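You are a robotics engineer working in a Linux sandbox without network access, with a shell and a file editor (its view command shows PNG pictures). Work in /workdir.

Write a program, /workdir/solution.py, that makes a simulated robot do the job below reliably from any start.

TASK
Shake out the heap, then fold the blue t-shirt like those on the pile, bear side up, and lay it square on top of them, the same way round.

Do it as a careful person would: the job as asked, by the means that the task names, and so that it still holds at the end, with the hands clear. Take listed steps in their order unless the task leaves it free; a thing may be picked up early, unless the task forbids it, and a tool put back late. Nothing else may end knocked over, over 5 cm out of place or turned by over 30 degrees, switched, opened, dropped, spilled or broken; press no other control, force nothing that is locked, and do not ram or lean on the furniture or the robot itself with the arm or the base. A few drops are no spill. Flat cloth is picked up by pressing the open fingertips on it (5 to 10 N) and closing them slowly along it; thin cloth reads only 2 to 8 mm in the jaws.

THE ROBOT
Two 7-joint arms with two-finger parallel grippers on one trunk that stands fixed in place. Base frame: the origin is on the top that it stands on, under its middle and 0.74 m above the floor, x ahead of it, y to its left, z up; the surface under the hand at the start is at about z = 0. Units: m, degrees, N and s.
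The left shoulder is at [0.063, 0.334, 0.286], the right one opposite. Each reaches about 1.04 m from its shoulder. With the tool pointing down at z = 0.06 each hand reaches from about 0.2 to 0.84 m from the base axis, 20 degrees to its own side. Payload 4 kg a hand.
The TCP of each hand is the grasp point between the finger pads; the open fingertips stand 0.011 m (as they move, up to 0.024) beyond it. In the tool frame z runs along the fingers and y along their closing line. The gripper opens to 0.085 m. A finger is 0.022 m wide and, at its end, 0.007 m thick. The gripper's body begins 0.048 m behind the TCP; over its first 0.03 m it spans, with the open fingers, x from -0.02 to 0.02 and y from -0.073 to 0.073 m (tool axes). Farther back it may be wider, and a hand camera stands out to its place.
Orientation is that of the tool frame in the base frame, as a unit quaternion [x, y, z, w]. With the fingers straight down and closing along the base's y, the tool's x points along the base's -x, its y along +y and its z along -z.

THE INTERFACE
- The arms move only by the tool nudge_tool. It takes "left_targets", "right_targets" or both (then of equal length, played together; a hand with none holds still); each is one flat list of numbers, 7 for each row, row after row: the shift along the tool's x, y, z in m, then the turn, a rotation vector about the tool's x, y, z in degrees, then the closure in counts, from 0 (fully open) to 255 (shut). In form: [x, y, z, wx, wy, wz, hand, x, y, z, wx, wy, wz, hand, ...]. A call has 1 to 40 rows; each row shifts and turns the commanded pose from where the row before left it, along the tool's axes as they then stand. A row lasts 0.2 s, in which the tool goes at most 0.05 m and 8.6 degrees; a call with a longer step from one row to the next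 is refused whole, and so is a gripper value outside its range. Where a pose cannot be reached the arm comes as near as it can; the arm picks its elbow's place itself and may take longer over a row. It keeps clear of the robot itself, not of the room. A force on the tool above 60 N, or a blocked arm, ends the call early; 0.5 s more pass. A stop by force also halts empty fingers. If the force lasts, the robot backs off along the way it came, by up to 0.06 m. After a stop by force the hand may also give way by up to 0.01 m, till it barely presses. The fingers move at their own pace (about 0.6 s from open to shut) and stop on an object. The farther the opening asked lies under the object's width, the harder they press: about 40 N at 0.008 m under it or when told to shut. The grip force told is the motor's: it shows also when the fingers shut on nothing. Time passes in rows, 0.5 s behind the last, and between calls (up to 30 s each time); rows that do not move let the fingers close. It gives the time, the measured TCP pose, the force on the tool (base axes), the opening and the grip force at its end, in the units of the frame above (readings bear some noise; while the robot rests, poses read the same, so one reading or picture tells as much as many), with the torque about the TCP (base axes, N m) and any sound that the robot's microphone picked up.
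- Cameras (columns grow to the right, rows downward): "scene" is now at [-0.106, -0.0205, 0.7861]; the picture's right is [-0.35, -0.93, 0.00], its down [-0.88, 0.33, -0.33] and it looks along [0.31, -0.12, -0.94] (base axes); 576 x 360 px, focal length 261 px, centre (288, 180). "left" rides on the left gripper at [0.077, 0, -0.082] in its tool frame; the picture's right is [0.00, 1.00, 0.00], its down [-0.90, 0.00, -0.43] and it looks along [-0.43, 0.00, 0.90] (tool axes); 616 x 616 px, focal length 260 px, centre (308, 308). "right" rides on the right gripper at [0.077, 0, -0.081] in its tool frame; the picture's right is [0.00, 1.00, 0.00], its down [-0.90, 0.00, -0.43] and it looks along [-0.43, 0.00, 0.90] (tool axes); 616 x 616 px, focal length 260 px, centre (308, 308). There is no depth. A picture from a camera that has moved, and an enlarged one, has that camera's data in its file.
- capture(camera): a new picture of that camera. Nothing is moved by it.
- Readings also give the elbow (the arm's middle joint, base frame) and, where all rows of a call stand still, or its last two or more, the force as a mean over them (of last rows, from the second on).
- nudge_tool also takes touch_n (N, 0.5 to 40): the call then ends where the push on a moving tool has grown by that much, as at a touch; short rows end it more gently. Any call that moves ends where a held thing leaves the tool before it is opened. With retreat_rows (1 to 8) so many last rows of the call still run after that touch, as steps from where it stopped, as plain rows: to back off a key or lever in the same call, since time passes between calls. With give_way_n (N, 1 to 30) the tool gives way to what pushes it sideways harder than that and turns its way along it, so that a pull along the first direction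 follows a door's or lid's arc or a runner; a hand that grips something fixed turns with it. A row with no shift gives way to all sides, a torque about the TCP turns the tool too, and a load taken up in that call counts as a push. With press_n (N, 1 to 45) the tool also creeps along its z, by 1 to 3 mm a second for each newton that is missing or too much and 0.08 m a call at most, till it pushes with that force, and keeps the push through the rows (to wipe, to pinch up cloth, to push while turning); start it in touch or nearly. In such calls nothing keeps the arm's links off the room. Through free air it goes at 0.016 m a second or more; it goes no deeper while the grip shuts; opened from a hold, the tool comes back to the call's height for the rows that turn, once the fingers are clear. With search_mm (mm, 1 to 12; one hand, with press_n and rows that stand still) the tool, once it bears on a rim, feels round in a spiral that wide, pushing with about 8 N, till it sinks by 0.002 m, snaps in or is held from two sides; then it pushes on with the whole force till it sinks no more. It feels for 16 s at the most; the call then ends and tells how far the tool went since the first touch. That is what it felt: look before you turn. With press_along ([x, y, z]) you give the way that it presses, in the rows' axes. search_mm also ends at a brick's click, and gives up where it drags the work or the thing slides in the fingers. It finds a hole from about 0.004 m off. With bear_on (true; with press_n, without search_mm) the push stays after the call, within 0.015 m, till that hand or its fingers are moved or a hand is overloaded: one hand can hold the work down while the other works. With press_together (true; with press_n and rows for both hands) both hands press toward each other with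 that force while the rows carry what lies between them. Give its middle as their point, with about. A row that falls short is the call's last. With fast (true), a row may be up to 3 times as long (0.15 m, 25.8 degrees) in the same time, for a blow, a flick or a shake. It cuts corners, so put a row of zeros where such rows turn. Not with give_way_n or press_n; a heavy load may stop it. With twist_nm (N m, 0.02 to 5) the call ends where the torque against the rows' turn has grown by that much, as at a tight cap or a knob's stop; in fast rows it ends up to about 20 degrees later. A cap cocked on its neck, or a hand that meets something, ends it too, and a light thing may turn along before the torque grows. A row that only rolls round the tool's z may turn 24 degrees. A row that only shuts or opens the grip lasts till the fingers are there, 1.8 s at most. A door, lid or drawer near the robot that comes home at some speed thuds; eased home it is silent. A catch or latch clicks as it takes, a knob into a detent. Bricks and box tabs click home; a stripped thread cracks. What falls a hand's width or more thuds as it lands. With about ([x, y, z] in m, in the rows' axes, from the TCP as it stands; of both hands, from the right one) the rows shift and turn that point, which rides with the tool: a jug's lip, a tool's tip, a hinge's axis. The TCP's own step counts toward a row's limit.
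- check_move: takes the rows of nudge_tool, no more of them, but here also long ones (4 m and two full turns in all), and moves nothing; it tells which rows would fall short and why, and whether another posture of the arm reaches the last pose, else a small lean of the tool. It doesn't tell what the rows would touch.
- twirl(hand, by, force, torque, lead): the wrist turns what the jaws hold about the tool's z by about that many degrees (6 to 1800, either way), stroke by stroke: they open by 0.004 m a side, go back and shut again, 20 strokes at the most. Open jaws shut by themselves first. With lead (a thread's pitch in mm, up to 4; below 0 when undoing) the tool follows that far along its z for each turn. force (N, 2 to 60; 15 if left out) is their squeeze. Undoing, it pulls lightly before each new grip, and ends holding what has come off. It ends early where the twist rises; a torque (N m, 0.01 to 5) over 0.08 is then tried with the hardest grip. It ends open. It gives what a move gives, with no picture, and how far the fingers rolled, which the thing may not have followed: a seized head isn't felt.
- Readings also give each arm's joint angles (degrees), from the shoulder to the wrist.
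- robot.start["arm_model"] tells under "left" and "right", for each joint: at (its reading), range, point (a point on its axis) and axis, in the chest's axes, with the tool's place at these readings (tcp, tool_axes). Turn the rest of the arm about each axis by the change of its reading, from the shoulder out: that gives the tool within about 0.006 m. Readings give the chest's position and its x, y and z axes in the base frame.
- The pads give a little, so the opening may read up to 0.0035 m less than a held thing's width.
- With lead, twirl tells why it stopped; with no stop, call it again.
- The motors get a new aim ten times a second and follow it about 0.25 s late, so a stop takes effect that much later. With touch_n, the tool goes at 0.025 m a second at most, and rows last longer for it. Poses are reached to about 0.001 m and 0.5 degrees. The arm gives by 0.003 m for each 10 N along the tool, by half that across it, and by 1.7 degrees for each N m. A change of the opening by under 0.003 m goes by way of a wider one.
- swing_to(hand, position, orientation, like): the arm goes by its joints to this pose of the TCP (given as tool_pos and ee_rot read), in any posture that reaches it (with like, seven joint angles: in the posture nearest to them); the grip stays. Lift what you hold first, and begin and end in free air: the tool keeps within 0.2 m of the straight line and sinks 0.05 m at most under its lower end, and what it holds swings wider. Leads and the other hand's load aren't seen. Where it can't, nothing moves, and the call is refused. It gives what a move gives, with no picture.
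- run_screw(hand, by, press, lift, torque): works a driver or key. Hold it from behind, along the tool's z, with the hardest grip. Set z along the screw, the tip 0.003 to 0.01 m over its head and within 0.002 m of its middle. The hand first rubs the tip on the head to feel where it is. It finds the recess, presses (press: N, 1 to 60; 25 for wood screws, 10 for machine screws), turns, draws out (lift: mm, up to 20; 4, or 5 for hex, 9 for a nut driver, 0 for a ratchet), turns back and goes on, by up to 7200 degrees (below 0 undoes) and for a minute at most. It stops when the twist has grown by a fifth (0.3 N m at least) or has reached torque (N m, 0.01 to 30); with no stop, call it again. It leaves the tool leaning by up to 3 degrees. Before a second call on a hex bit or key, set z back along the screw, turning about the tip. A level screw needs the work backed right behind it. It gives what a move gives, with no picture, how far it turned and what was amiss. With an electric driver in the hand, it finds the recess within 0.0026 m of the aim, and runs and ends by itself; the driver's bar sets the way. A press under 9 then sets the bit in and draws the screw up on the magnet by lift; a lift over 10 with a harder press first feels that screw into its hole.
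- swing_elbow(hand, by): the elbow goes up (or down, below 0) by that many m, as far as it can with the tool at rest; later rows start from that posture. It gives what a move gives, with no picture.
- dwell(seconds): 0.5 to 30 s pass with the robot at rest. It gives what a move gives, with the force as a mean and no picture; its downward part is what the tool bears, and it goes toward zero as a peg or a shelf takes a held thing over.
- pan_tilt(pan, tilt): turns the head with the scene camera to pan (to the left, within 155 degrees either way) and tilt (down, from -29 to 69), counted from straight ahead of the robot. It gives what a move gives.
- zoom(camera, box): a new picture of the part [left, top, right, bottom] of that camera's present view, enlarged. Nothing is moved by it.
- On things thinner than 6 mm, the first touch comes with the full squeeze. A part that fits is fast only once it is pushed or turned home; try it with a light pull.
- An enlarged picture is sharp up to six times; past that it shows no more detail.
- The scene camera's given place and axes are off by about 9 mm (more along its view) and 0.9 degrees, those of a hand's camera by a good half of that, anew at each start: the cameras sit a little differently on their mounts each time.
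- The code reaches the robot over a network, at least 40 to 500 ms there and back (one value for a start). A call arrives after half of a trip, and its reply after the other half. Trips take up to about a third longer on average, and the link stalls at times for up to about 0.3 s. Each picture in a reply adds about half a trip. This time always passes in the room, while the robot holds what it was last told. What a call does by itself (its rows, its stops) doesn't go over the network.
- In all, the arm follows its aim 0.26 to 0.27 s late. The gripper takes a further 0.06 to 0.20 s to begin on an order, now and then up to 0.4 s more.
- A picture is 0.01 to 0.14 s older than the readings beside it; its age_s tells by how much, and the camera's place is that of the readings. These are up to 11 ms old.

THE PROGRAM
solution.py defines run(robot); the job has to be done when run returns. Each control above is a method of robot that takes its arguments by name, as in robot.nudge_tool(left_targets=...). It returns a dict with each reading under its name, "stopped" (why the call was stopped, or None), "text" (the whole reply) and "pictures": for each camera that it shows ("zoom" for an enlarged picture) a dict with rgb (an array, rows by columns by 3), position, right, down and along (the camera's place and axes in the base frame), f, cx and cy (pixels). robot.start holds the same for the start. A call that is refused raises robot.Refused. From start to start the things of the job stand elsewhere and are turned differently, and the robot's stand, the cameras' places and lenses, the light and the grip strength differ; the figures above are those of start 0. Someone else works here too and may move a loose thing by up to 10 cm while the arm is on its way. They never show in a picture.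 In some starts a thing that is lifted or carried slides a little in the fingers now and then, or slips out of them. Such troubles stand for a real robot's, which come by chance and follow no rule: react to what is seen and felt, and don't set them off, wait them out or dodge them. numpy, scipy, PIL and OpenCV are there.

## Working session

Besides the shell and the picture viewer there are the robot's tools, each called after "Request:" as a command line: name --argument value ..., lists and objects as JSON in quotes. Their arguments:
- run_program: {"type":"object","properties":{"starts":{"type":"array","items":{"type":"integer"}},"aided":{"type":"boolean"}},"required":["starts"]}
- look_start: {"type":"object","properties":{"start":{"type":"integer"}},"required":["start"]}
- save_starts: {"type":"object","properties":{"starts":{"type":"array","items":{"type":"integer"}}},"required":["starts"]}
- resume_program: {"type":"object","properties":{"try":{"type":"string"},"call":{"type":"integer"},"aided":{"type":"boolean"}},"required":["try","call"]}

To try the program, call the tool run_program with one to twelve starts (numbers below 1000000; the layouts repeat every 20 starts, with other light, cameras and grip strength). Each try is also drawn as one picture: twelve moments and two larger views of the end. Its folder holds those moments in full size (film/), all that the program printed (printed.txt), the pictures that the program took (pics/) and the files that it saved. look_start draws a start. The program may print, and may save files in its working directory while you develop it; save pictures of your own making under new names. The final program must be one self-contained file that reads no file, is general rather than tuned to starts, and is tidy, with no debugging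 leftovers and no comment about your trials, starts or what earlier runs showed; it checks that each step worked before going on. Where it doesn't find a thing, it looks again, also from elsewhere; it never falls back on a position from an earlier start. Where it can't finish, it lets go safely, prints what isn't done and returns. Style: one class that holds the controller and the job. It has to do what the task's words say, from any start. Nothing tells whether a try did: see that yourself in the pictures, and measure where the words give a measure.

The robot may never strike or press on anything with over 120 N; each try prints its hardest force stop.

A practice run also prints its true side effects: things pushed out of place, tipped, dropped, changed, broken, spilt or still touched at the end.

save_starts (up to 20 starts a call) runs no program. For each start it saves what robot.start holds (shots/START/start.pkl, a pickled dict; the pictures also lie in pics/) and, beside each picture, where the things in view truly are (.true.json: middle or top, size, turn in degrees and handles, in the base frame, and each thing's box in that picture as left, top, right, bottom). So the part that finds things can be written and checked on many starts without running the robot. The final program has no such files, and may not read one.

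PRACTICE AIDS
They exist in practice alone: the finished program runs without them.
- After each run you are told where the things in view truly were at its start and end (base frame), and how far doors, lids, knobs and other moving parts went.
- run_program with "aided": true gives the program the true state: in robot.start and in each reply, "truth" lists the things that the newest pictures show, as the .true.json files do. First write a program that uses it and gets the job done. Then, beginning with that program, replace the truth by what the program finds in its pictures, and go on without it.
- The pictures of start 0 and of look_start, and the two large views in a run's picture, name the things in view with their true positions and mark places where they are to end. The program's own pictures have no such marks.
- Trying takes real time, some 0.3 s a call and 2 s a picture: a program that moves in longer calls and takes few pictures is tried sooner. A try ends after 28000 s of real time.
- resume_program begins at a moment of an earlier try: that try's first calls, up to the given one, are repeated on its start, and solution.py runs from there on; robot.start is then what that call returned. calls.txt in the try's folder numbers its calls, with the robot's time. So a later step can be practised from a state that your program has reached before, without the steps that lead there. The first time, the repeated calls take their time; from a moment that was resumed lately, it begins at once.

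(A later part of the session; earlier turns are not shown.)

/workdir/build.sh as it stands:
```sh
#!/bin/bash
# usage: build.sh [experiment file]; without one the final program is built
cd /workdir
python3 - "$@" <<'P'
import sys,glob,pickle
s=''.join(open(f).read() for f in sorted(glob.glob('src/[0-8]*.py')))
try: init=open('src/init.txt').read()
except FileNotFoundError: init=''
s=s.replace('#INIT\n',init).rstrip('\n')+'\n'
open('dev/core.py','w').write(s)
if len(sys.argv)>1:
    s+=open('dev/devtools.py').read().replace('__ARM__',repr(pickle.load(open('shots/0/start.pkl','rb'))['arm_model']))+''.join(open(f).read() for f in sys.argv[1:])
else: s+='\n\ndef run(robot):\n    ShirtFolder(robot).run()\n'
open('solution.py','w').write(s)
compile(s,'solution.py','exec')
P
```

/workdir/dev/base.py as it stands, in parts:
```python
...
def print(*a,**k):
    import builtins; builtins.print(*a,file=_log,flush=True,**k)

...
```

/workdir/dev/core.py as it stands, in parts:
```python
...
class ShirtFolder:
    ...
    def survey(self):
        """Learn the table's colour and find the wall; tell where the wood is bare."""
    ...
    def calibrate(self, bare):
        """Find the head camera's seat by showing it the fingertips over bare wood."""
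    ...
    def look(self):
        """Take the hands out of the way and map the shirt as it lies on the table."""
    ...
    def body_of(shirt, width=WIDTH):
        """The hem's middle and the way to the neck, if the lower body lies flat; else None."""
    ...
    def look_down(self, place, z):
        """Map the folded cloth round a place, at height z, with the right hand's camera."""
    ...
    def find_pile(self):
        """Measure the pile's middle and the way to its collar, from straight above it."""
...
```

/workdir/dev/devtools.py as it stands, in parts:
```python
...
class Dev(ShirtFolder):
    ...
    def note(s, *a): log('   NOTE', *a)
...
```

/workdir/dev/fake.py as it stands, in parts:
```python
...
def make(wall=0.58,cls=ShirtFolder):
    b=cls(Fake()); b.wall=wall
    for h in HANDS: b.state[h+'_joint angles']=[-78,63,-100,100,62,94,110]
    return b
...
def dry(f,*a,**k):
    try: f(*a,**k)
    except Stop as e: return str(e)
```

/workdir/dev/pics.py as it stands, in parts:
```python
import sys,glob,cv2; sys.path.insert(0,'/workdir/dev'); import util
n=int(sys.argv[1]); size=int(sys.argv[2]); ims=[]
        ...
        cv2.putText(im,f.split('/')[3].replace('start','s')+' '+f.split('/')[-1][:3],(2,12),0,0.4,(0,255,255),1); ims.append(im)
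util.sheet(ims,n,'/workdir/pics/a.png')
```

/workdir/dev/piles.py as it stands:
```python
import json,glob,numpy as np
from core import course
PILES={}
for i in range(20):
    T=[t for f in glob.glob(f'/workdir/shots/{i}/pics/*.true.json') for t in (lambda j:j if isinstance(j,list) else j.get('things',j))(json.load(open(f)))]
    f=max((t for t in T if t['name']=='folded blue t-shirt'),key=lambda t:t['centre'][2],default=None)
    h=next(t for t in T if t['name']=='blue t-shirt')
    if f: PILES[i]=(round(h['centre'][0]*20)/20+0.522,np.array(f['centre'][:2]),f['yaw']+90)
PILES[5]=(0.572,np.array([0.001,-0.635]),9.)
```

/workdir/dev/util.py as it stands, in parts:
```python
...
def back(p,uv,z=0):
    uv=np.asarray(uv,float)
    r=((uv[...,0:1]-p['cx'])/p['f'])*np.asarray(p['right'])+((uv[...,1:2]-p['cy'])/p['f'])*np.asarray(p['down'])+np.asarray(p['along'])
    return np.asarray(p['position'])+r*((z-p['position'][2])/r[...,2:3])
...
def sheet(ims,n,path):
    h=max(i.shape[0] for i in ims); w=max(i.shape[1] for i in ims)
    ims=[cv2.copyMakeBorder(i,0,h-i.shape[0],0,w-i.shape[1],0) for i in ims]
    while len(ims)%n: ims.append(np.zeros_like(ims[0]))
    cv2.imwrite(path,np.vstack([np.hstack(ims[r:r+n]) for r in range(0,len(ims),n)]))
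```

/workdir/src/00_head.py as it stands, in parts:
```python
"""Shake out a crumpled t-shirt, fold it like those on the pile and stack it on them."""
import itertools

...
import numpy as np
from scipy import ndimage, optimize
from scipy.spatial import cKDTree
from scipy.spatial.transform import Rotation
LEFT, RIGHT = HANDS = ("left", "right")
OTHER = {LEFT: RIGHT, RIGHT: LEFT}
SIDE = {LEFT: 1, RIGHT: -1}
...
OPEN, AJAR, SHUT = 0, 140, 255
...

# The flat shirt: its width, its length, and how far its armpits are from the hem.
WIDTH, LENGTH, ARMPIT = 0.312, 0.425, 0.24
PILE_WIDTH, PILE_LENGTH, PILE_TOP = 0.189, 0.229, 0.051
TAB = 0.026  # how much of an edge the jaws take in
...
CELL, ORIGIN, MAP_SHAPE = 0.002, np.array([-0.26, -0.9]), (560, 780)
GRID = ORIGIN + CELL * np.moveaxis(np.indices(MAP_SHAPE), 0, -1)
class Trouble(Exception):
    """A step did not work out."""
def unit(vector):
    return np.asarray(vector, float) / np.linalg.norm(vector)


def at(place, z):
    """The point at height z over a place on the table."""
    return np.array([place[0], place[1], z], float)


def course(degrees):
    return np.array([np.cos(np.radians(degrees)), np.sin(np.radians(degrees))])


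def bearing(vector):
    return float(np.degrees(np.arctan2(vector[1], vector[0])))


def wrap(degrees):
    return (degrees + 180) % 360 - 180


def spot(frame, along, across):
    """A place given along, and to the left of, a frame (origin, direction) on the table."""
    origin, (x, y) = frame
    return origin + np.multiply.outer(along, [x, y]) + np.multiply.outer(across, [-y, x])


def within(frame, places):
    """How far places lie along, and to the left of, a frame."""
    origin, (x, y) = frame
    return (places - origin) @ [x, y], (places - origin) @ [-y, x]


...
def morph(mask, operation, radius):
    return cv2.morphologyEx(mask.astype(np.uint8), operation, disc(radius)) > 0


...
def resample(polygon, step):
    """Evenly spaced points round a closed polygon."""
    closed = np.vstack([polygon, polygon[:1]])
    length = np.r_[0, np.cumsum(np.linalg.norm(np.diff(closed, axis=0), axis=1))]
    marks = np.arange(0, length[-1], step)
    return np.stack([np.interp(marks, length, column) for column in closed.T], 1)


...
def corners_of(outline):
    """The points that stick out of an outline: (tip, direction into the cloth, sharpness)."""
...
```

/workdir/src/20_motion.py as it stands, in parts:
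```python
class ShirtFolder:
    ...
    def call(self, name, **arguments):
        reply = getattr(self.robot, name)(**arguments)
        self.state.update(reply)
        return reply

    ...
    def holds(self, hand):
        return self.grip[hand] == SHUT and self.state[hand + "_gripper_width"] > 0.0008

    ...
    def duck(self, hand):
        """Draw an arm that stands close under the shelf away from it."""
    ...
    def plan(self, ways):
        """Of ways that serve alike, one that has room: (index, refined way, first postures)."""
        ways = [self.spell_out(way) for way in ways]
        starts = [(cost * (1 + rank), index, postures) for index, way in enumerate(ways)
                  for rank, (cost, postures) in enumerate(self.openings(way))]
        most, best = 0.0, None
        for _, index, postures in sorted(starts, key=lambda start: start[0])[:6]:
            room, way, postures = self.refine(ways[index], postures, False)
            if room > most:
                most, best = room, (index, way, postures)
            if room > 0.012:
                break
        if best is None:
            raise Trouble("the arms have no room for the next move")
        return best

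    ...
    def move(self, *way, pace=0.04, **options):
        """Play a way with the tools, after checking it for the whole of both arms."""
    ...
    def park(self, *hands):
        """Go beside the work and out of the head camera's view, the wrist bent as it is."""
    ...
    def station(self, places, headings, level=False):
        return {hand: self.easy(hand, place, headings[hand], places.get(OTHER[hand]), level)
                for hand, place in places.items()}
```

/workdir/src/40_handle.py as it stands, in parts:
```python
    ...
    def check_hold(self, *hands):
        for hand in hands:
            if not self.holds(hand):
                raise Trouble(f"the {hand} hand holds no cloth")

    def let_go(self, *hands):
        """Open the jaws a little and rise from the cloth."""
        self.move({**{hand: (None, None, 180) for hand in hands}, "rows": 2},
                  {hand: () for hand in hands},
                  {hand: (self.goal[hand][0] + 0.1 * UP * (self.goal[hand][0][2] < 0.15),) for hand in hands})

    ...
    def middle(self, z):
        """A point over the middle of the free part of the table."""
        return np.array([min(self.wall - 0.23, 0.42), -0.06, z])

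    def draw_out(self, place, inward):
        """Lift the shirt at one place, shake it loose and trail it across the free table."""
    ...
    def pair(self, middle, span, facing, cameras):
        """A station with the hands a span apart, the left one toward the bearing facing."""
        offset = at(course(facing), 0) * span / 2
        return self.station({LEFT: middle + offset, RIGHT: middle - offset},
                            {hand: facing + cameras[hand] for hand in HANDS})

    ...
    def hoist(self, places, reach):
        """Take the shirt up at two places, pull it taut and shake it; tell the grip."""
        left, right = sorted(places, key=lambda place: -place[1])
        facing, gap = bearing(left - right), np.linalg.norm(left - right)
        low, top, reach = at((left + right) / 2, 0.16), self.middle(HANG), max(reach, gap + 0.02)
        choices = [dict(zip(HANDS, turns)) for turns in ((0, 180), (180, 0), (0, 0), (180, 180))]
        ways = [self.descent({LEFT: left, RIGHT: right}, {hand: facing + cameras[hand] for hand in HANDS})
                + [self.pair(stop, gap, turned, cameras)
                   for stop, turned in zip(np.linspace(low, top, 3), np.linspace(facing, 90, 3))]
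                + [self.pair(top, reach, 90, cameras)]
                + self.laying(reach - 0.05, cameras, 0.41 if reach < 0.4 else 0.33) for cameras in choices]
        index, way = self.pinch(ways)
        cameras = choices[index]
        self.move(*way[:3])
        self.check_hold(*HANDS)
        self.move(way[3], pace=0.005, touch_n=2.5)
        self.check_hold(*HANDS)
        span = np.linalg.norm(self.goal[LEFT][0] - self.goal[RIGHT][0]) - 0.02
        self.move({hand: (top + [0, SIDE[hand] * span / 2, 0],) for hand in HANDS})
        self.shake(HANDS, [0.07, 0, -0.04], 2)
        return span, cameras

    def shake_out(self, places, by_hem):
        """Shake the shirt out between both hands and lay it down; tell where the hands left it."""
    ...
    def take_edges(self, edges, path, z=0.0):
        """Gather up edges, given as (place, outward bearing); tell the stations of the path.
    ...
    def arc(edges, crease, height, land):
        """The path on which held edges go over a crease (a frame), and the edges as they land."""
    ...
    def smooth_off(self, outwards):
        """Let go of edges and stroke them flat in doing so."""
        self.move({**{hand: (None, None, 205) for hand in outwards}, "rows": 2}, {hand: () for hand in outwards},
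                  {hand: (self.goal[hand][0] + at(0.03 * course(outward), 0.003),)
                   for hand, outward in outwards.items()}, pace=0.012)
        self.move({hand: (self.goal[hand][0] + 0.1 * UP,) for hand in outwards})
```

```bash
cd /workdir && cat > src/50_job.py <<'E'
    # ------------------------------------------------------------------ the job

    def get_ready(self):
        """Find the wall, the free part of the table and the pile."""
        self.call("pan_tilt", pan=-5, tilt=60)
        self.survey()
        for hand in HANDS:
            self.duck(hand)
        self.park()
        bare = self.survey()
        taken = GRID[morph(~bare, cv2.MORPH_OPEN, 4) & (GRID > 0.22).all(-1) & (GRID[..., 0] < self.wall - 0.05)]
        self.lane = np.clip(taken[:, 1].min(initial=1) - 0.36, -0.08, -0.01)
        self.note("lane", self.wall, self.lane)
        self.calibrate(bare)
        self.survey()
        self.find_pile()

    def recover(self):
        """After a mishap, put down what is still held and get the hands clear."""
        holding = [hand for hand in HANDS if self.holds(hand) and self.goal[hand][0][2] > 0.2]
        busy = [hand for hand in HANDS if self.grip[hand] == SHUT or self.goal[hand][0][2] < 0.1]
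        if holding:
            with contextlib.suppress(Trouble):
                self.move(*(self.station({hand: self.middle(z) + [0, 0.2 * SIDE[hand], 0] for hand in busy},
                                         {hand: self.heading(hand) for hand in busy}) for z in (0.25, 0.03)))
        if busy:
            self.let_go(*busy)

    def heading(self, hand):
        """The side that a hand's camera would be on with the fingers set upright."""
        axes = self.goal[hand][1]
        return bearing([axes[0, 0] - axes[1, 1], axes[1, 0] + axes[0, 1]])

    def lies_ready(self, shirt, body):
        """Whether the shirt lies at full length on its face, its neck toward the robot."""
        return (shirt["bear"].sum() * CELL ** 2 < 0.0005 and abs(wrap(bearing(body[1]) - 180)) < 15
                and within(body, shirt["outline"])[0].max() > LENGTH - 0.035 and shirt["area"] > 0.122)

    def spread(self):
        """Shake the shirt out till it lies flat and ready for folding."""
        left_at, tries = [], 0
        for _ in range(16):
            shirt = self.look()
            body = self.body_of(shirt)
            if body and self.lies_ready(shirt, body):
                return
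            tips = [(tip + TAB * inward, inward, min(sharpness, 90))
                    for tip, inward, sharpness in corners_of(shirt["outline"])]
            pairs = [(np.linalg.norm(a[0] - b[0]) + 0.001 * (a[2] + b[2]), a[0], b[0])
                     for a, b in itertools.combinations(tips, 2) if np.linalg.norm(a[0] - b[0]) > 0.27
                     and not all(any(np.linalg.norm(tip[0] - place) < 0.12 for place in left_at)
                                 for tip in (a, b))]
            left_at = []
            try:
                if body:
                    self.shake_out(spot(body, 0.018, np.array([1, -1]) * (WIDTH / 2 - 0.018)), True)
                elif pairs and tries < 3:
                    tries += 1
                    left_at = self.shake_out(max(pairs, key=lambda pair: pair[0])[1:], False)
                else:
                    tries = 0
                    tips.append((shirt["middle"], course(self.random.uniform(0, 180)), 0))
                    place, inward, _ = max(tips, key=lambda tip: (
                        np.linalg.norm(tip[0] - shirt["middle"]) + 0.0005 * tip[2]
                        - 0.3 * abs(tip[0][0] - 0.4) + self.random.uniform(0, 0.02)))
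                    self.draw_out(place, bearing(inward))
            except Trouble as trouble:
                self.note("trouble", trouble)
                self.recover()
        raise Trouble("the shirt could not be shaken out flat")

    @staticmethod
    def sleeve_of(shirt, body, side):
        """How far along the body, and how far out from its middle, a sleeve's tip lies."""
        along, across = within(body, shirt["outline"])
        index = np.argmax(side * across + 0.25 * along - (along < 0.2))
        return along[index], side * across[index]

    def find_body(self, width):
        shirt = self.look()
        body = self.body_of(shirt, width)
        if body is None:
            raise Trouble("the shirt does not lie as it should")
        return shirt, body

    def pull_sleeves(self):
        """Draw crumpled sleeves out flat."""
        shirt, body = self.find_body(WIDTH)
        tips = {hand: self.sleeve_of(shirt, body, -SIDE[hand]) for hand in HANDS}
        self.note("sleeves", tips)
        if min(out for _, out in tips.values()) > SLEEVE[1] - 0.02:
            return
        edges = {hand: (spot(body, along, -SIDE[hand] * out), bearing(body[1]) - 80 * SIDE[hand])
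                 for hand, (along, out) in tips.items()}
        path = [({hand: at(spot(body, SLEEVE[0], -SIDE[hand] * (min(out + pull, SLEEVE[1]) - TAB)), z)
                  for hand, (_, out) in tips.items()}, dict.fromkeys(HANDS, 0))
                for pull, z in ((0, 0.09), (0.08, 0.09))]
        lifted, apart = self.take_edges(edges, path)
        self.move(lifted, pace=0.025)
        self.move(apart, pace=0.005, touch_n=2.5)
        self.move({hand: (at(self.goal[hand][0], 0.012) - [0, 0.008 * SIDE[hand], 0],) for hand in HANDS},
                  pace=0.025)
        self.smooth_off({hand: outward for hand, (_, outward) in edges.items()})

    def fold(self, edges, crease, height, land):
        path, landed = self.arc(edges, crease, height, land)
        self.move(*self.take_edges(edges, path), pace=0.025)
        self.check_hold(*edges)
        self.smooth_off({hand: outward for hand, (_, outward) in landed.items()})

    def fold_side(self, hand, width, new_width):
        """Lay the side that is toward a hand, with its sleeve, over onto the back."""
        shirt, body = self.find_body(width)
        side, neck = -SIDE[hand], bearing(body[1])
        along, out = self.sleeve_of(shirt, body, side)
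        self.fold({hand: (spot(body, 0.018, side * width / 2), neck + 90 * side),
                   OTHER[hand]: (spot(body, along, side * out), neck + 90 * side)},
                  (spot(body, 0, side * (new_width - width / 2 - 0.004)), body[1]), 0.3, 0.018)

    def fold_top(self):
        """Lay the top over onto the hem, which brings the bear up."""
        shirt, body = self.find_body(PILE_WIDTH)
        along, across = within(body, shirt["outline"])
        neck, edges = bearing(body[1]), {}
        for hand in HANDS:
            out = -0.06 * SIDE[hand]
            edges[hand] = (spot(body, along[np.abs(across - out) < 0.004].max(), out), neck - 15 * SIDE[hand])
        self.fold(edges, (spot(body, 0.203, 0), course(neck + 90)), 0.26, 0.024)

    def slide_path(self, fold):
        """The path on which the packet, drawn by the middle of its fold, ends square on the pile.

        The packet trails like a cart, so the path is laid out for its axle.
        """
        axle, end = 0.15, 0.15 - PILE_LENGTH / 2
        corner = spot(self.pile, 0.27, 0)
        stops = [spot(fold, axle, 0), spot(fold, axle - 0.1, 0),
                 np.array([max(corner[0] + 0.07, 0.32), max(corner[1] + 0.1, self.pile[0][1] + 0.05)]),
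                 corner, spot(self.pile, end, 0)]
        track = interpolate.BSpline([0, 0, 0, 1, 2, 3, 3, 3], stops, 2)
        path = []
        for share in np.linspace(0, 3, 19)[1:]:
            ahead = unit(track(share, 1))
            place = track(share) + (axle - TAB) * ahead
            z = np.interp(np.linalg.norm(place - spot(self.pile, TAB - PILE_LENGTH / 2, 0)),
                          [0, 0.06, 0.15, 0.25, 0.32], [0.069, 0.072, 0.095, 0.095, 0.025])
            path.append(({RIGHT: at(place, z)}, {RIGHT: bearing(-ahead) - bearing(fold[1])}))
        return path

    def stack(self):
        self.find_pile()
        shirt = self.look()
        middle, size, angle = cv2.minAreaRect(shirt["outline"].astype(np.float32))
        frame = np.array(middle), course((angle + 45) % 90 - 45)
        along, across = within(frame, shirt["outline"])
        self.note("packet", middle, size, angle)
        fold = spot(frame, along[np.abs(across) < 0.015].min() + 0.002, 0), frame[1]
        self.move(*self.take_edges({RIGHT: (fold[0], bearing(-fold[1]))}, self.slide_path(fold)), pace=0.025)
        self.smooth_off({RIGHT: bearing(-self.pile[1])})
        seen = self.look_down(self.pile[0], PILE_TOP + 0.015)
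        self.note("stacked", within(self.pile, seen["frame"][0]), bearing(seen["frame"][1]) - bearing(self.pile[1]), seen["size"])

    def run(self):
        self.get_ready()
        self.spread()
        self.pull_sleeves()
        half = (WIDTH + PILE_WIDTH) / 2
        self.fold_side(LEFT, WIDTH, half)
        self.fold_side(RIGHT, half, PILE_WIDTH)
        self.fold_top()
        self.stack()
E
python3 - <<'E'
p='/workdir/src/00_head.py'; s=open(p).read()
s=s.replace("import itertools","import contextlib\nimport itertools").replace("from scipy import ndimage, optimize\nfrom scipy.spatial import cKDTree","from scipy import interpolate, ndimage, optimize")
s=s.replace('''# The flat shirt: its width, its length, and how far its armpits are from the hem.
WIDTH, LENGTH, ARMPIT = 0.312, 0.425, 0.24''','''# The flat shirt: its width, its length, and a sleeve's tip from the hem and from the middle.
WIDTH, LENGTH, SLEEVE = 0.312, 0.425, (0.307, 0.244)''')
open(p,'w').write(s)
p='/workdir/src/40_handle.py'; s=open(p).read()
s=s.replace("0.42), -0.06, z])","0.42), self.lane, z])").replace("((0, 180), (180, 0), (0, 0), (180, 180))]","\n                   ((180, 0), (0, 180), (0, 0), (180, 180), (-90, -90), (90, 90))]").replace("in \n","in\n")
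open(p,'w').write(s)
p='/workdir/src/20_motion.py'; s=open(p).read()
s=s.replace("(cost * (1 + rank), index","(cost * (1 + rank) + 0.0003 * index, index")
open(p,'w').write(s)
open('/workdir/src/init.txt','a').write("        self.lane = 0.0\n")
E
./build.sh; cat > dev/t.py <<'E'
import sys; sys.path.insert(0,'/workdir/dev')
from fake import *
from piles import PILES
import util
H=np.array([(0,.156),(.24,.156),(.222,.19),(.307,.244),(.379,.131),(.416,.06),(.426,.055),(.413,0)]); T=np.vstack([H,H[::-1][1:]*[1,-1]])
for wall,lane in ((0.572,-0.01),(0.572,-0.07),(0.622,-0.05),(0.722,-0.07)):
    b=make(wall,Dry); b.lane=lane; b.note=lambda *a:0; print('wall',wall,lane); A=np.array
    body=(A([min(wall-0.06,b.middle(0)[0]+0.21)+0.02,lane]),course(180))
    print('D',dry(b.hoist,spot(body,0.018,A([.138,-.138])),0.34))
    def state(lo,hi):
        P=T.copy(); P[:,1]=P[:,1].clip(lo,hi); b.find_body=lambda w:(dict(outline=resample(spot(body,*P.T),0.004)),(spot(body,0,(max(lo,-.156)+min(hi,.156))/2),body[1]))
    state(-.19,.19); print('sleeves',dry(b.pull_sleeves))
    state(-1,1); print('side1',dry(b.fold_side,LEFT,WIDTH,0.25))
    state(-.0945,1); print('side2',dry(b.fold_side,RIGHT,0.25,0.189))
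    state(-.0945,.0945); print('top',dry(b.fold_top))
ims=[]
for k in (1,2,3,5,6,7,14,17):
    wall,c,n=PILES[k]; b=make(wall,Dry); b.pile=(c,course(n)); fold=(np.array([min(wall-0.24,0.45),-0.04]),course(0))
    path=b.slide_path(fold); print(k,dry(b.take_edges,{RIGHT:(fold[0],180)},path))
    im=np.full((360,440,3),255,np.uint8); px=lambda p:(np.stack([0.15-np.array(p)[...,1],0.75-np.array(p)[...,0]],-1)*400).astype(np.int32)
    rect=lambda f,a0,a1,w,col:cv2.polylines(im,[px(spot(f,A([a0,a1,a1,a0]),A([w,w,-w,-w])))],True,col)
    rect(b.pile,-.1145,.1145,.0945,(0,0,255)); rect(b.pile,-.145,.145,.125,(0,0,255)); cv2.circle(im,tuple(px((.06,-.334))),20,(0,0,0)); cv2.line(im,tuple(px((wall,1))),tuple(px((wall,-1))),(0,0,0))
    for p,t in path:
        rect((p[RIGHT][:2],course(t[RIGHT])),-TAB,0.22-TAB,.095,(230,190,150)); cv2.circle(im,tuple(px(p[RIGHT])),int(p[RIGHT][2]*60),(0,120,0),-1)
    cv2.putText(im,str(k),(5,350),0,0.6,(0,0,0)); ims.append(im)
util.sheet(ims,4,'/workdir/pics/a.png')
E
OMP_NUM_THREADS=1 python3 dev/t.py
```

```text
wall 0.572 -0.01
D 0.029 #5 1.5s l:wall@7/40=0.029 [0,0,0,0,0,0,0,0,0,0,0] r:wall@7/40=0.029 [0,0,0,0,0,0,0,0,0,0,0] arms 0.149
sleeves 0.031 #1 0.5s l:joint@4/9=0.032 [0,0,0,0] r:joint@7/9=0.031 [0,0,0,0] arms 0.246
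side1 0.020 #0 0.7s l:wall@3/17=0.023 [4,4,2,2,0,0,0] r:joint@14/17=0.031 [2,4,2,1,0,0,0] arms 0.020
side2 0.017 #3 1.0s l:shelf@16/17=0.024 [2,3,3,2,2,2,2] r:shelf@0/17=0.018 [3,4,4,4,4,4,3] arms 0.017
top NONE 3.9s
wall 0.572 -0.07
D 0.023 #5 1.5s l:wall@3/41=0.023 [0,0,0,0,0,0,0,0,0,0,0] r:wall@7/41=0.029 [0,0,0,0,0,0,0,0,0,0,0] arms 0.149
sleeves 0.031 #1 0.4s l:joint@3/9=0.032 [0,0,0,0] r:joint@8/9=0.031 [0,0,0,0] arms 0.245
side1 0.023 #0 0.7s l:wall@3/17=0.023 [4,4,2,2,0,0,2] r:joint@13/17=0.029 [3,4,2,1,0,1,0] arms 0.027
side2 0.015 #2 0.9s l:shelf@18/20=0.023 [2,2,2,2,2,2,2] r:wall@0/20=0.018 [2,3,3,3,3,3,3] arms 0.015
top NONE 3.2s
wall 0.622 -0.05
D 0.022 #5 1.4s l:wall@7/41=0.029 [0,0,0,0,0,0,0,0,0,0,0] r:shelf@19/41=0.022 [0,0,0,0,0,0,0,0,0,0,0] arms 0.149
sleeves 0.028 #1 0.4s l:joint@5/9=0.032 [0,0,0,0] r:shelf@0/9=0.028 [0,0,0,0] arms 0.236
side1 0.021 #0 0.7s l:wall@0/17=0.024 [4,5,4,3,3,3,3] r:joint@15/17=0.027 [1,3,2,2,2,2,2] arms 0.021
side2 0.020 #3 0.6s l:strain@4/18=0.036 [2,2,2,2,2,2,2] r:wall@0/18=0.021 [3,4,3,3,2,2,2] arms 0.020
top 0.000 #2 3.3s l:joint@4/25=0.000 [37,14,35,13,3,3,4] r:joint@4/25=0.015 [13,7,18,7,2,1,3] arms 0.009
wall 0.722 -0.07
D 0.022 #0 1.5s l:wall@0/41=0.022 [0,0,0,0,0,0,0,0,0,0,0] r:wall@0/41=0.022 [0,0,0,0,0,0,0,0,0,0,0] arms 0.100
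sleeves 0.031 #1 0.5s l:shelf@0/10=0.036 [0,0,0,0] r:joint@4/10=0.031 [0,0,0,0] arms 0.227
side1 0.022 #0 0.6s l:wall@0/17=0.022 [0,0,0,0,0,0,0] r:joint@14/17=0.044 [0,0,0,0,0,0,0] arms 0.065
side2 0.025 #2 0.8s l:strain@8/18=0.027 [6,14,6,2,1,0,0] r:wall@0/18=0.028 [2,3,0,0,0,0,0] arms 0.025
top 0.020 #1 0.6s l:joint@3/18=0.025 [4,9,4,2,1,1,1] r:joint@2/18=0.020 [16,18,14,8,5,3,2] arms 0.089
1 0.032 #0 0.3s r:joint@17/45=0.032 [0,0,0,0,0,0,0,0,0,0,0,0,0,0,0,0,0,0,0,0]
2 0.020 #1 0.3s r:shelf@0/42=0.020 [0,0,0,0,0,0,0,0,0,0,0,0,0,0,0,0,0,0,0,0]
3 0.027 #0 0.3s r:joint@49/50=0.027 [0,0,0,0,0,0,0,0,0,0,0,0,0,0,0,0,0,0,0,0]
5 0.031 #0 0.3s r:joint@17/41=0.031 [0,0,0,0,0,0,0,0,0,0,0,0,0,0,0,0,0,0,0,0]
6 0.020 #1 0.3s r:shelf@0/39=0.020 [0,0,0,0,0,0,0,0,0,0,0,0,0,0,0,0,0,0,0,0]
7 0.027 #0 0.3s r:joint@39/40=0.027 [0,0,0,0,0,0,0,0,0,0,0,0,0,0,0,0,0,0,0,0]
14 0.020 #1 0.3s r:shelf@0/45=0.020 [0,0,0,0,0,0,0,0,0,0,0,0,0,0,0,0,0,0,0,0]
17 0.020 #0 0.3s r:joint@41/42=0.020 [0,0,0,0,0,0,0,0,0,0,0,0,0,0,0,0,0,0,0,0]
```

View /workdir/pics/a.png

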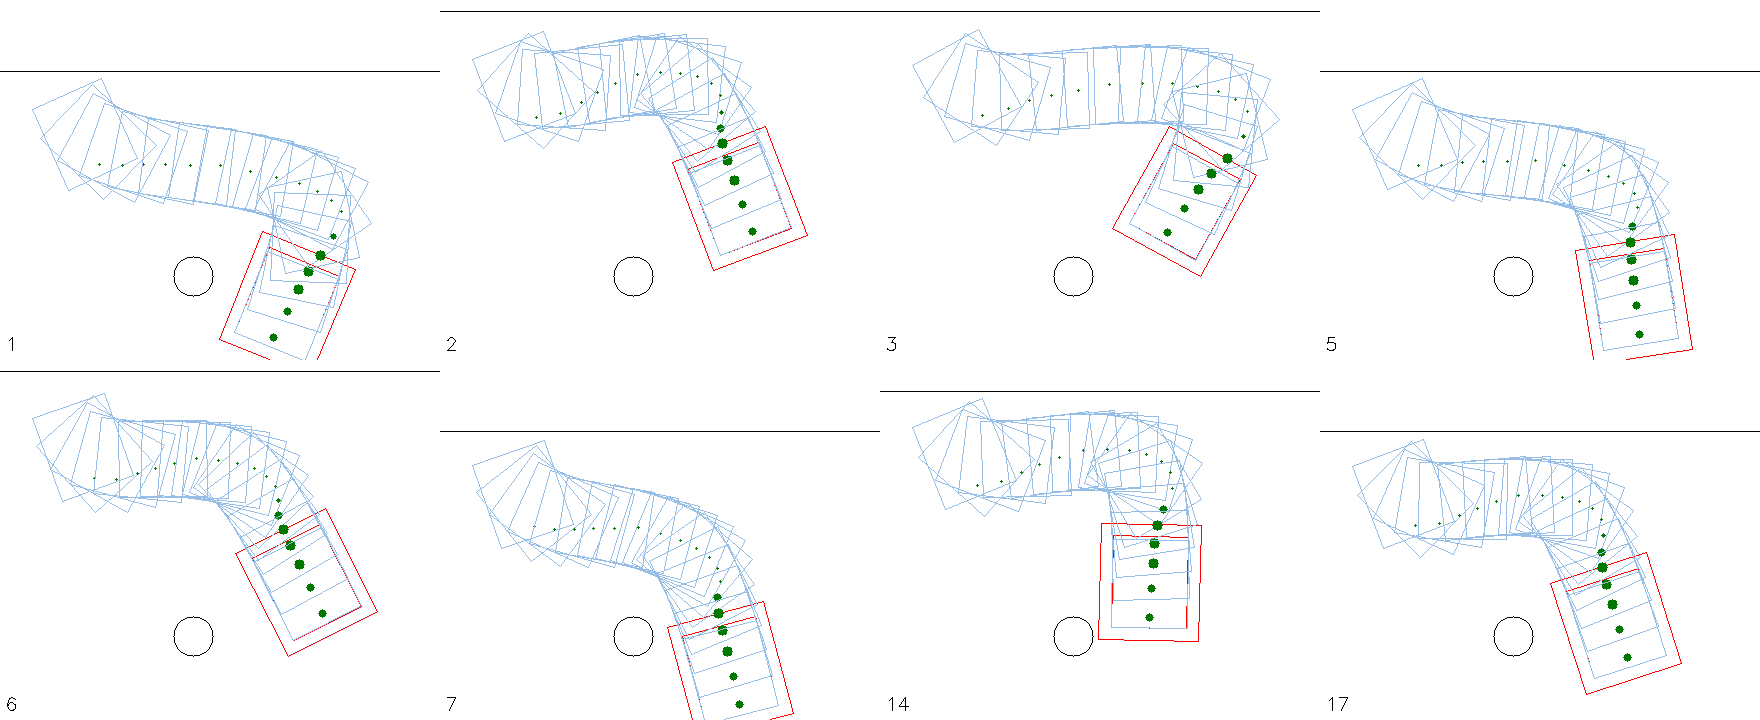

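```bash
cd /workdir && cat > dev/x.py <<'E'
import sys; sys.path.insert(0,'/workdir/dev')
from fake import *
A=np.array
for wall,lane in ((0.572,-0.01),(0.572,-0.06)):
    b=make(wall,Dry); b.lane=lane; print('wall',wall,lane)
    body=(A([0.54,lane]),course(180))
    for s,t in ((0.42,0.057),(0.40,0.088)):
      for ang in (35,50,65,90):
        edges={h:(spot(body,s,-SIDE[h]*t),180-ang*SIDE[h]) for h in HANDS}
        print(s,t,ang,dry(b.fold,edges,(spot(body,0.203,0),course(270)),0.26,0.024))
E
OMP_NUM_THREADS=1 python3 dev/x.py
```

```text
wall 0.572 -0.01
0.42 0.057 35 0.003 #2 1.7s l:joint@3/29=0.003 [26,10,25,14,5,5,6] r:joint@3/29=0.012 [13,11,37,16,8,6,6] arms 0.014
0.42 0.057 50 0.020 #1 0.8s l:joint@2/23=0.023 [5,7,4,2,1,2,4] r:joint@1/23=0.021 [7,9,6,4,3,3,3] arms 0.020
0.42 0.057 65 0.021 #0 1.1s l:wall@3/26=0.021 [3,3,0,2,3,4,18] r:wall@25/26=0.021 [2,2,2,1,2,6,7] arms 0.023
0.42 0.057 90 0.011 #3 8.9s l:post@4/41=0.012 [14,21,26,16,10,8,15] r:wall@40/41=0.015 [37,25,20,9,5,13,34] arms 0.011
0.4 0.088 35 0.017 #3 2.3s l:joint@3/21=0.017 [12,10,14,6,2,1,1] r:joint@3/21=0.018 [24,18,11,5,4,6,12] arms 0.082
0.4 0.088 50 0.020 #1 0.9s l:low@3/22=0.020 [5,6,4,3,2,3,2] r:joint@3/22=0.021 [6,3,2,1,1,1,2] arms 0.092
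0.4 0.088 65 0.022 #1 0.7s l:wall@0/23=0.023 [0,0,0,0,0,0,0] r:joint@22/23=0.022 [0,0,0,0,0,0,0] arms 0.073
0.4 0.088 90 0.018 #1 1.8s l:wall@38/39=0.021 [1,1,1,1,2,2,6] r:wall@5/39=0.018 [4,7,7,7,6,9,9] arms 0.026
wall 0.572 -0.06
0.42 0.057 35 NONE 0.4s
0.42 0.057 50 0.006 #1 1.4s l:strain@17/24=0.006 [3,4,4,4,4,4,6] r:joint@1/24=0.018 [8,10,8,7,6,5,5] arms 0.030
0.42 0.057 65 0.020 #0 1.0s l:wall@25/26=0.023 [6,1,3,2,3,3,19] r:wall@25/26=0.020 [5,4,2,2,5,9,11] arms 0.023
0.42 0.057 90 0.001 #0 8.0s l:wall@5/49=0.010 [32,20,22,10,12,23,29] r:wall@48/49=0.011 [7,4,10,5,4,5,17] arms 0.001
0.4 0.088 35 NONE 0.4s
0.4 0.088 50 0.019 #1 1.0s l:wall@1/22=0.028 [0,0,0,0,0,1,0] r:joint@3/22=0.019 [8,5,3,2,3,4,8] arms 0.085
0.4 0.088 65 0.021 #1 1.0s l:wall@3/24=0.021 [7,8,8,7,6,5,5] r:joint@22/24=0.027 [0,0,1,2,4,6,7] arms 0.046
0.4 0.088 90 0.021 #1 1.4s l:wall@36/37=0.023 [0,0,0,1,1,3,13] r:low@9/37=0.021 [12,8,7,6,6,7,9] arms 0.025
```

```bash
cd /workdir && sed -i 's/out = -0.06 \* SIDE\[hand\]/out = -0.078 * SIDE[hand]/; s/neck - 15 \* SIDE\[hand\]/neck - 55 * SIDE[hand]/' src/50_job.py && printf 'def main(b):\n    b.run()\n' > dev/all.py && ./build.sh dev/all.py
```

```text
(no output)
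```

Request:
run_program --starts '[0,1,2,3,4,7,8,12,14,19]' --aided true

```text
start 0: the program ran to its end; ended at 386 s after 171 calls; force stops 0; side effects: tee is still touched; picture: runs/019_start0/film.png
truly, at the start (base frame, m): blue t-shirt middle [0.109, -0.093, 0.032], its own corners (two of the hem, then the upper outer ends) [[0.105, -0.014, 0.001], [0.114, -0.086, 0.001], [0.011, -0.142, 0.001], [0.186, -0.038, 0.001]], the middle of its top edge [0.087, -0.177, 0.005], 20% lying open; folded blue t-shirt middle [0.07, -0.556, 0.04], turned -79.0 degrees; folded blue t-shirt middle [0.081, -0.544, 0.019], turned -82.0 degrees; stacking board middle [0.075, -0.55, 0.005], turned -81.0 degrees
truly, at the end (base frame, m): blue t-shirt middle [0.374, -0.011, 0.005], its own corners (two of the hem, then the upper outer ends) [[0.549, 0.146, 0.03], [0.55, -0.157, 0.032], [0.239, -0.201, 0.006], [0.275, 0.176, 0.012]], the middle of its top edge [0.178, -0.018, 0.003], 86% lying open; guest towel middle [0.347, 0.449, 0.023], its own corners [[0.472, 0.478, 0.001], [0.359, 0.491, 0.004], [0.201, 0.506, 0.003], [0.334, 0.407, 0.017]], 18% lying open; folded blue t-shirt middle [0.081, -0.544, 0.019], turned -82.0 degrees; stacking board middle [0.075, -0.55, 0.005], turned -81.0 degrees; folded blue t-shirt middle [0.07, -0.556, 0.04], turned -79.0 degrees
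^^^^^^^^^^^^^^^^^^^^^^^^^^^^^^^^^^^^^^^^^^^^^^^^^^^^^
  File "solution.py", line 843, in pinch
    self.check_hold(*hands)
    ~~~~~~~~~~~~~~~^^^^^^^^
  File "solution.py", line 849, in check_hold
    raise Trouble(f"the {hand} hand holds no cloth")
<run_path>.Trouble: the right hand holds no cloth

start 1: the program ran to its end; ended at 1009 s after 409 calls; force stops 0; side effects: none; picture: runs/019_start1/film.png
truly, at the start (base frame, m): blue t-shirt middle [0.041, -0.137, 0.032], its own corners (two of the hem, then the upper outer ends) [[0.046, -0.216, 0.001], [0.036, -0.144, 0.001], [0.139, -0.088, 0.001], [-0.036, -0.192, 0.001]], the middle of its top edge [0.063, -0.053, 0.005], 21% lying open; folded blue t-shirt middle [-0.011, -0.568, 0.04], turned -112.0 degrees
truly, at the end (base frame, m): blue t-shirt middle [0.323, -0.232, 0.024], its own corners (two of the hem, then the upper outer ends) [[0.336, -0.195, 0.013], [0.359, -0.237, 0.045], [0.366, -0.269, 0.003], [0.202, -0.169, 0.001]], the middle of its top edge [0.429, -0.201, 0.017], 20% lying open; guest towel middle [0.297, 0.399, 0.023], its own corners [[0.422, 0.428, 0.001], [0.309, 0.441, 0.004], [0.151, 0.456, 0.003], [0.284, 0.357, 0.017]], 18% lying open
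ile "solution.py", line 1211, in main
    b.run()
    ~~~~~^^
  File "solution.py", line 1146, in run
    self.spread()
    ~~~~~~~~~~~^^
  File "solution.py", line 1051, in spread
    raise Trouble("the shirt could not be shaken out flat")
<run_path>.Trouble: the shirt could not be shaken out flat

start 2: the program ran to its end; ended at 878 s after 351 calls; force stops 0; side effects: tee is still touched; picture: runs/019_start2/film.png
truly, at the start (base frame, m): blue t-shirt middle [0.191, -0.187, 0.032], its own corners (two of the hem, then the upper outer ends) [[0.195, -0.266, 0.001], [0.186, -0.194, 0.001], [0.289, -0.138, 0.001], [0.114, -0.242, 0.001]], the middle of its top edge [0.213, -0.103, 0.005], 21% lying open; folded blue t-shirt middle [0.253, -0.599, 0.04], turned -69.0 degrees; folded blue t-shirt middle [0.261, -0.591, 0.019], turned -72.0 degrees; stacking board middle [0.256, -0.593, 0.005], turned -71.0 degrees
truly, at the end (base frame, m): blue t-shirt middle [0.37, -0.038, 0.016], its own corners (two of the hem, then the upper outer ends) [[0.348, 0.07, 0.025], [0.433, -0.08, 0.012], [0.312, -0.012, 0.019], [0.331, -0.026, 0.013]], the middle of its top edge [0.257, -0.044, 0.002], 31% lying open; guest towel middle [0.447, 0.349, 0.023], its own corners [[0.572, 0.378, 0.001], [0.459, 0.39, 0.004], [0.301, 0.406, 0.003], [0.434, 0.306, 0.017]], 18% lying open
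^^^^^^^^^^^^^^^^^^^^^^^^^^^^^^^^^^^^^^^^^^^^^^^^^^^^^
  File "solution.py", line 843, in pinch
    self.check_hold(*hands)
    ~~~~~~~~~~~~~~~^^^^^^^^
  File "solution.py", line 849, in check_hold
    raise Trouble(f"the {hand} hand holds no cloth")
<run_path>.Trouble: the right hand holds no cloth

start 3: the program ran to its end; ended at 489 s after 221 calls; force stops 0; side effects: tee is still touched; picture: runs/019_start3/film.png
truly, at the start (base frame, m): blue t-shirt middle [0.191, -0.187, 0.032], its own corners (two of the hem, then the upper outer ends) [[0.195, -0.266, 0.001], [0.186, -0.194, 0.001], [0.289, -0.138, 0.001], [0.114, -0.242, 0.001]], the middle of its top edge [0.213, -0.103, 0.005], 21% lying open; folded blue t-shirt middle [0.246, -0.612, 0.04], turned -119.0 degrees; folded blue t-shirt middle [0.255, -0.608, 0.019], turned -122.0 degrees; stacking board middle [0.253, -0.61, 0.005], turned -121.0 degrees
truly, at the end (base frame, m): blue t-shirt middle [0.442, -0.059, 0.011], its own corners (two of the hem, then the upper outer ends) [[0.613, 0.036, 0.013], [0.635, -0.042, 0.022], [0.36, -0.13, 0.01], [0.366, -0.072, 0.017]], the middle of its top edge [0.287, -0.122, 0.003], 46% lying open; guest towel middle [0.447, 0.349, 0.023], its own corners [[0.572, 0.378, 0.001], [0.459, 0.39, 0.004], [0.301, 0.406, 0.003], [0.434, 0.306, 0.017]], 18% lying open
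^^^^^^^^^^^^^^^^^^^^^^^^^^^^^^^^^^^^^^^^^^^^^^^^^^^^^
  File "solution.py", line 843, in pinch
    self.check_hold(*hands)
    ~~~~~~~~~~~~~~~^^^^^^^^
  File "solution.py", line 849, in check_hold
    raise Trouble(f"the {hand} hand holds no cloth")
<run_path>.Trouble: the right hand holds no cloth

start 4: the program ran to its end; ended at 814 s after 324 calls; force stops 1, the hardest at 88 N; side effects: none; picture: runs/019_start4/film.png
truly, at the start (base frame, m): blue t-shirt middle [0.041, -0.137, 0.032], its own corners (two of the hem, then the upper outer ends) [[0.046, -0.216, 0.001], [0.036, -0.144, 0.001], [0.139, -0.088, 0.001], [-0.036, -0.192, 0.001]], the middle of its top edge [0.063, -0.053, 0.005], 21% lying open
truly, at the end (base frame, m): blue t-shirt middle [0.01, -0.594, 0.066], its own corners (two of the hem, then the upper outer ends) [[0.183, -0.573, 0.047], [0.141, -0.682, 0.03], [-0.044, -0.559, 0.064], [0.025, -0.543, 0.071]], the middle of its top edge [0.043, -0.628, 0.058], 28% lying open; guest towel middle [0.297, 0.399, 0.023], its own corners [[0.422, 0.428, 0.001], [0.309, 0.441, 0.004], [0.151, 0.456, 0.003], [0.284, 0.357, 0.017]], 18% lying open; folded blue t-shirt middle [0.012, -0.58, 0.04], turned -109.0 degrees; folded blue t-shirt middle [0.032, -0.583, 0.019], turned -112.0 degrees; stacking board middle [0.032, -0.584, 0.005], turned -111.0 degrees
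tack()
    ~~~~~~~~~~^^
  File "solution.py", line 1142, in stack
    self.note("stacked", within(self.pile, seen["frame"][0]), bearing(seen["frame"][1]) - bearing(self.pile[1]), seen["size"])
                                           ~~~~^^^^^^^^^
TypeError: 'NoneType' object is not subscriptable

start 7: the program ran to its end; ended at 907 s after 335 calls; force stops 0; side effects: none; picture: runs/019_start7/film.png
truly, at the start (base frame, m): blue t-shirt middle [0.041, -0.137, 0.032], its own corners (two of the hem, then the upper outer ends) [[0.046, -0.216, 0.001], [0.036, -0.144, 0.001], [0.139, -0.088, 0.001], [-0.036, -0.192, 0.001]], the middle of its top edge [0.063, -0.053, 0.005], 21% lying open; folded blue t-shirt middle [-0.027, -0.576, 0.04], turned -75.0 degrees; folded blue t-shirt middle [-0.017, -0.563, 0.019], turned -78.0 degrees
truly, at the end (base frame, m): blue t-shirt middle [0.334, -0.207, 0.027], its own corners (two of the hem, then the upper outer ends) [[0.327, -0.241, 0.067], [0.383, -0.148, 0.058], [0.313, -0.144, 0.003], [0.382, -0.202, 0.002]], the middle of its top edge [0.304, -0.197, 0.003], 17% lying open; guest towel middle [0.297, 0.399, 0.023], its own corners [[0.422, 0.428, 0.001], [0.309, 0.441, 0.004], [0.151, 0.456, 0.003], [0.284, 0.357, 0.017]], 18% lying open
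ile "solution.py", line 1211, in main
    b.run()
    ~~~~~^^
  File "solution.py", line 1146, in run
    self.spread()
    ~~~~~~~~~~~^^
  File "solution.py", line 1051, in spread
    raise Trouble("the shirt could not be shaken out flat")
<run_path>.Trouble: the shirt could not be shaken out flat

start 8: the program ran to its end; ended at 483 s after 222 calls; force stops 0; side effects: none; picture: runs/019_start8/film.png
truly, at the start (base frame, m): blue t-shirt middle [0.109, -0.093, 0.032], its own corners (two of the hem, then the upper outer ends) [[0.105, -0.014, 0.001], [0.114, -0.086, 0.001], [0.011, -0.142, 0.001], [0.186, -0.038, 0.001]], the middle of its top edge [0.087, -0.177, 0.005], 20% lying open; folded blue t-shirt middle [0.077, -0.575, 0.04], turned -99.0 degrees; folded blue t-shirt middle [0.087, -0.578, 0.019], turned -101.0 degrees; stacking board middle [0.083, -0.571, 0.005], turned -100.0 degrees
truly, at the end (base frame, m): blue t-shirt middle [0.064, -0.575, 0.065], its own corners (two of the hem, then the upper outer ends) [[0.225, -0.556, 0.058], [0.198, -0.63, 0.056], [0.064, -0.547, 0.055], [0.032, -0.592, 0.062]], the middle of its top edge [0.09, -0.577, 0.09], 30% lying open; guest towel middle [0.347, 0.449, 0.023], its own corners [[0.472, 0.478, 0.001], [0.359, 0.49, 0.004], [0.201, 0.506, 0.003], [0.334, 0.406, 0.017]], 18% lying open; folded blue t-shirt middle [0.077, -0.575, 0.04], turned -99.0 degrees; folded blue t-shirt middle [0.087, -0.578, 0.019], turned -101.0 degrees; stacking board middle [0.083, -0.571, 0.005], turned -100.0 degrees
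tack()
    ~~~~~~~~~~^^
  File "solution.py", line 1142, in stack
    self.note("stacked", within(self.pile, seen["frame"][0]), bearing(seen["frame"][1]) - bearing(self.pile[1]), seen["size"])
                                           ~~~~^^^^^^^^^
TypeError: 'NoneType' object is not subscriptable

start 12: the program ran to its end; ended at 718 s after 279 calls; force stops 0; side effects: none; picture: runs/019_start12/film.png
truly, at the start (base frame, m): blue t-shirt middle [0.041, -0.137, 0.032], its own corners (two of the hem, then the upper outer ends) [[0.045, -0.216, 0.001], [0.036, -0.144, 0.001], [0.139, -0.088, 0.001], [-0.036, -0.192, 0.001]], the middle of its top edge [0.063, -0.053, 0.005], 21% lying open
truly, at the end (base frame, m): blue t-shirt middle [0.006, -0.562, 0.06], its own corners (two of the hem, then the upper outer ends) [[0.163, -0.517, 0.008], [0.13, -0.654, 0.018], [-0.024, -0.705, 0.016], [-0.001, -0.529, 0.079]], the middle of its top edge [0.012, -0.586, 0.067], 32% lying open; guest towel middle [0.297, 0.399, 0.023], its own corners [[0.422, 0.428, 0.001], [0.309, 0.44, 0.004], [0.151, 0.456, 0.003], [0.284, 0.356, 0.017]], 18% lying open; folded blue t-shirt middle [-0.025, -0.573, 0.04], turned -88.0 degrees; folded blue t-shirt middle [0.001, -0.57, 0.019], turned -93.0 degrees; stacking board middle [0.004, -0.568, 0.005], turned -92.0 degrees

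start 14: the program ran to its end; ended at 660 s after 275 calls; force stops 0; side effects: none; picture: runs/019_start14/film.png
truly, at the start (base frame, m): blue t-shirt middle [0.159, -0.043, 0.032], its own corners (two of the hem, then the upper outer ends) [[0.155, 0.036, 0.001], [0.164, -0.036, 0.001], [0.061, -0.092, 0.001], [0.236, 0.012, 0.001]], the middle of its top edge [0.137, -0.127, 0.005], 20% lying open; folded blue t-shirt middle [0.194, -0.525, 0.04], turned -91.0 degrees; folded blue t-shirt middle [0.204, -0.523, 0.019], turned -94.0 degrees; stacking board middle [0.199, -0.52, 0.005], turned -93.0 degrees
truly, at the end (base frame, m): blue t-shirt middle [0.181, -0.534, 0.065], its own corners (two of the hem, then the upper outer ends) [[0.327, -0.497, 0.072], [0.286, -0.561, 0.062], [0.179, -0.501, 0.07], [0.156, -0.558, 0.064]], the middle of its top edge [0.233, -0.571, 0.067], 29% lying open; guest towel middle [0.397, 0.499, 0.023], its own corners [[0.522, 0.528, 0.001], [0.409, 0.541, 0.004], [0.251, 0.556, 0.003], [0.384, 0.457, 0.017]], 18% lying open; folded blue t-shirt middle [0.191, -0.524, 0.04], turned -92.0 degrees; folded blue t-shirt middle [0.203, -0.523, 0.019], turned -94.0 degrees; stacking board middle [0.199, -0.52, 0.005], turned -93.0 degrees
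tack()
    ~~~~~~~~~~^^
  File "solution.py", line 1142, in stack
    self.note("stacked", within(self.pile, seen["frame"][0]), bearing(seen["frame"][1]) - bearing(self.pile[1]), seen["size"])
                                           ~~~~^^^^^^^^^
TypeError: 'NoneType' object is not subscriptable

start 19: the program ran to its end; ended at 497 s after 218 calls; force stops 0; side effects: none; picture: runs/019_start19/film.png
truly, at the start (base frame, m): blue t-shirt middle [0.109, -0.093, 0.032], its own corners (two of the hem, then the upper outer ends) [[0.105, -0.014, 0.001], [0.114, -0.086, 0.001], [0.011, -0.142, 0.001], [0.186, -0.038, 0.001]], the middle of its top edge [0.087, -0.177, 0.005], 20% lying open
truly, at the end (base frame, m): blue t-shirt middle [0.348, -0.015, 0.01], its own corners (two of the hem, then the upper outer ends) [[0.52, 0.025, 0.008], [0.542, -0.043, 0.008], [0.264, 0.033, 0.029], [0.245, -0.023, 0.012]], the middle of its top edge [0.172, -0.031, 0.002], 51% lying open; guest towel middle [0.347, 0.449, 0.023], its own corners [[0.472, 0.478, 0.001], [0.359, 0.491, 0.004], [0.201, 0.506, 0.003], [0.334, 0.407, 0.017]], 18% lying open; folded blue t-shirt middle [0.041, -0.554, 0.04], turned -77.0 degrees; folded blue t-shirt middle [0.051, -0.542, 0.019], turned -80.0 degrees; stacking board middle [0.045, -0.548, 0.005], turned -78.0 degrees
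~~^^^^^^
  File "solution.py", line 545, in approach
    index, way, postures = self.plan(ways)
                           ~~~~~~~~~^^^^^^
  File "solution.py", line 540, in plan
    raise Trouble("the arms have no room for the next move")
<run_path>.Trouble: the arms have no room for the next move
```

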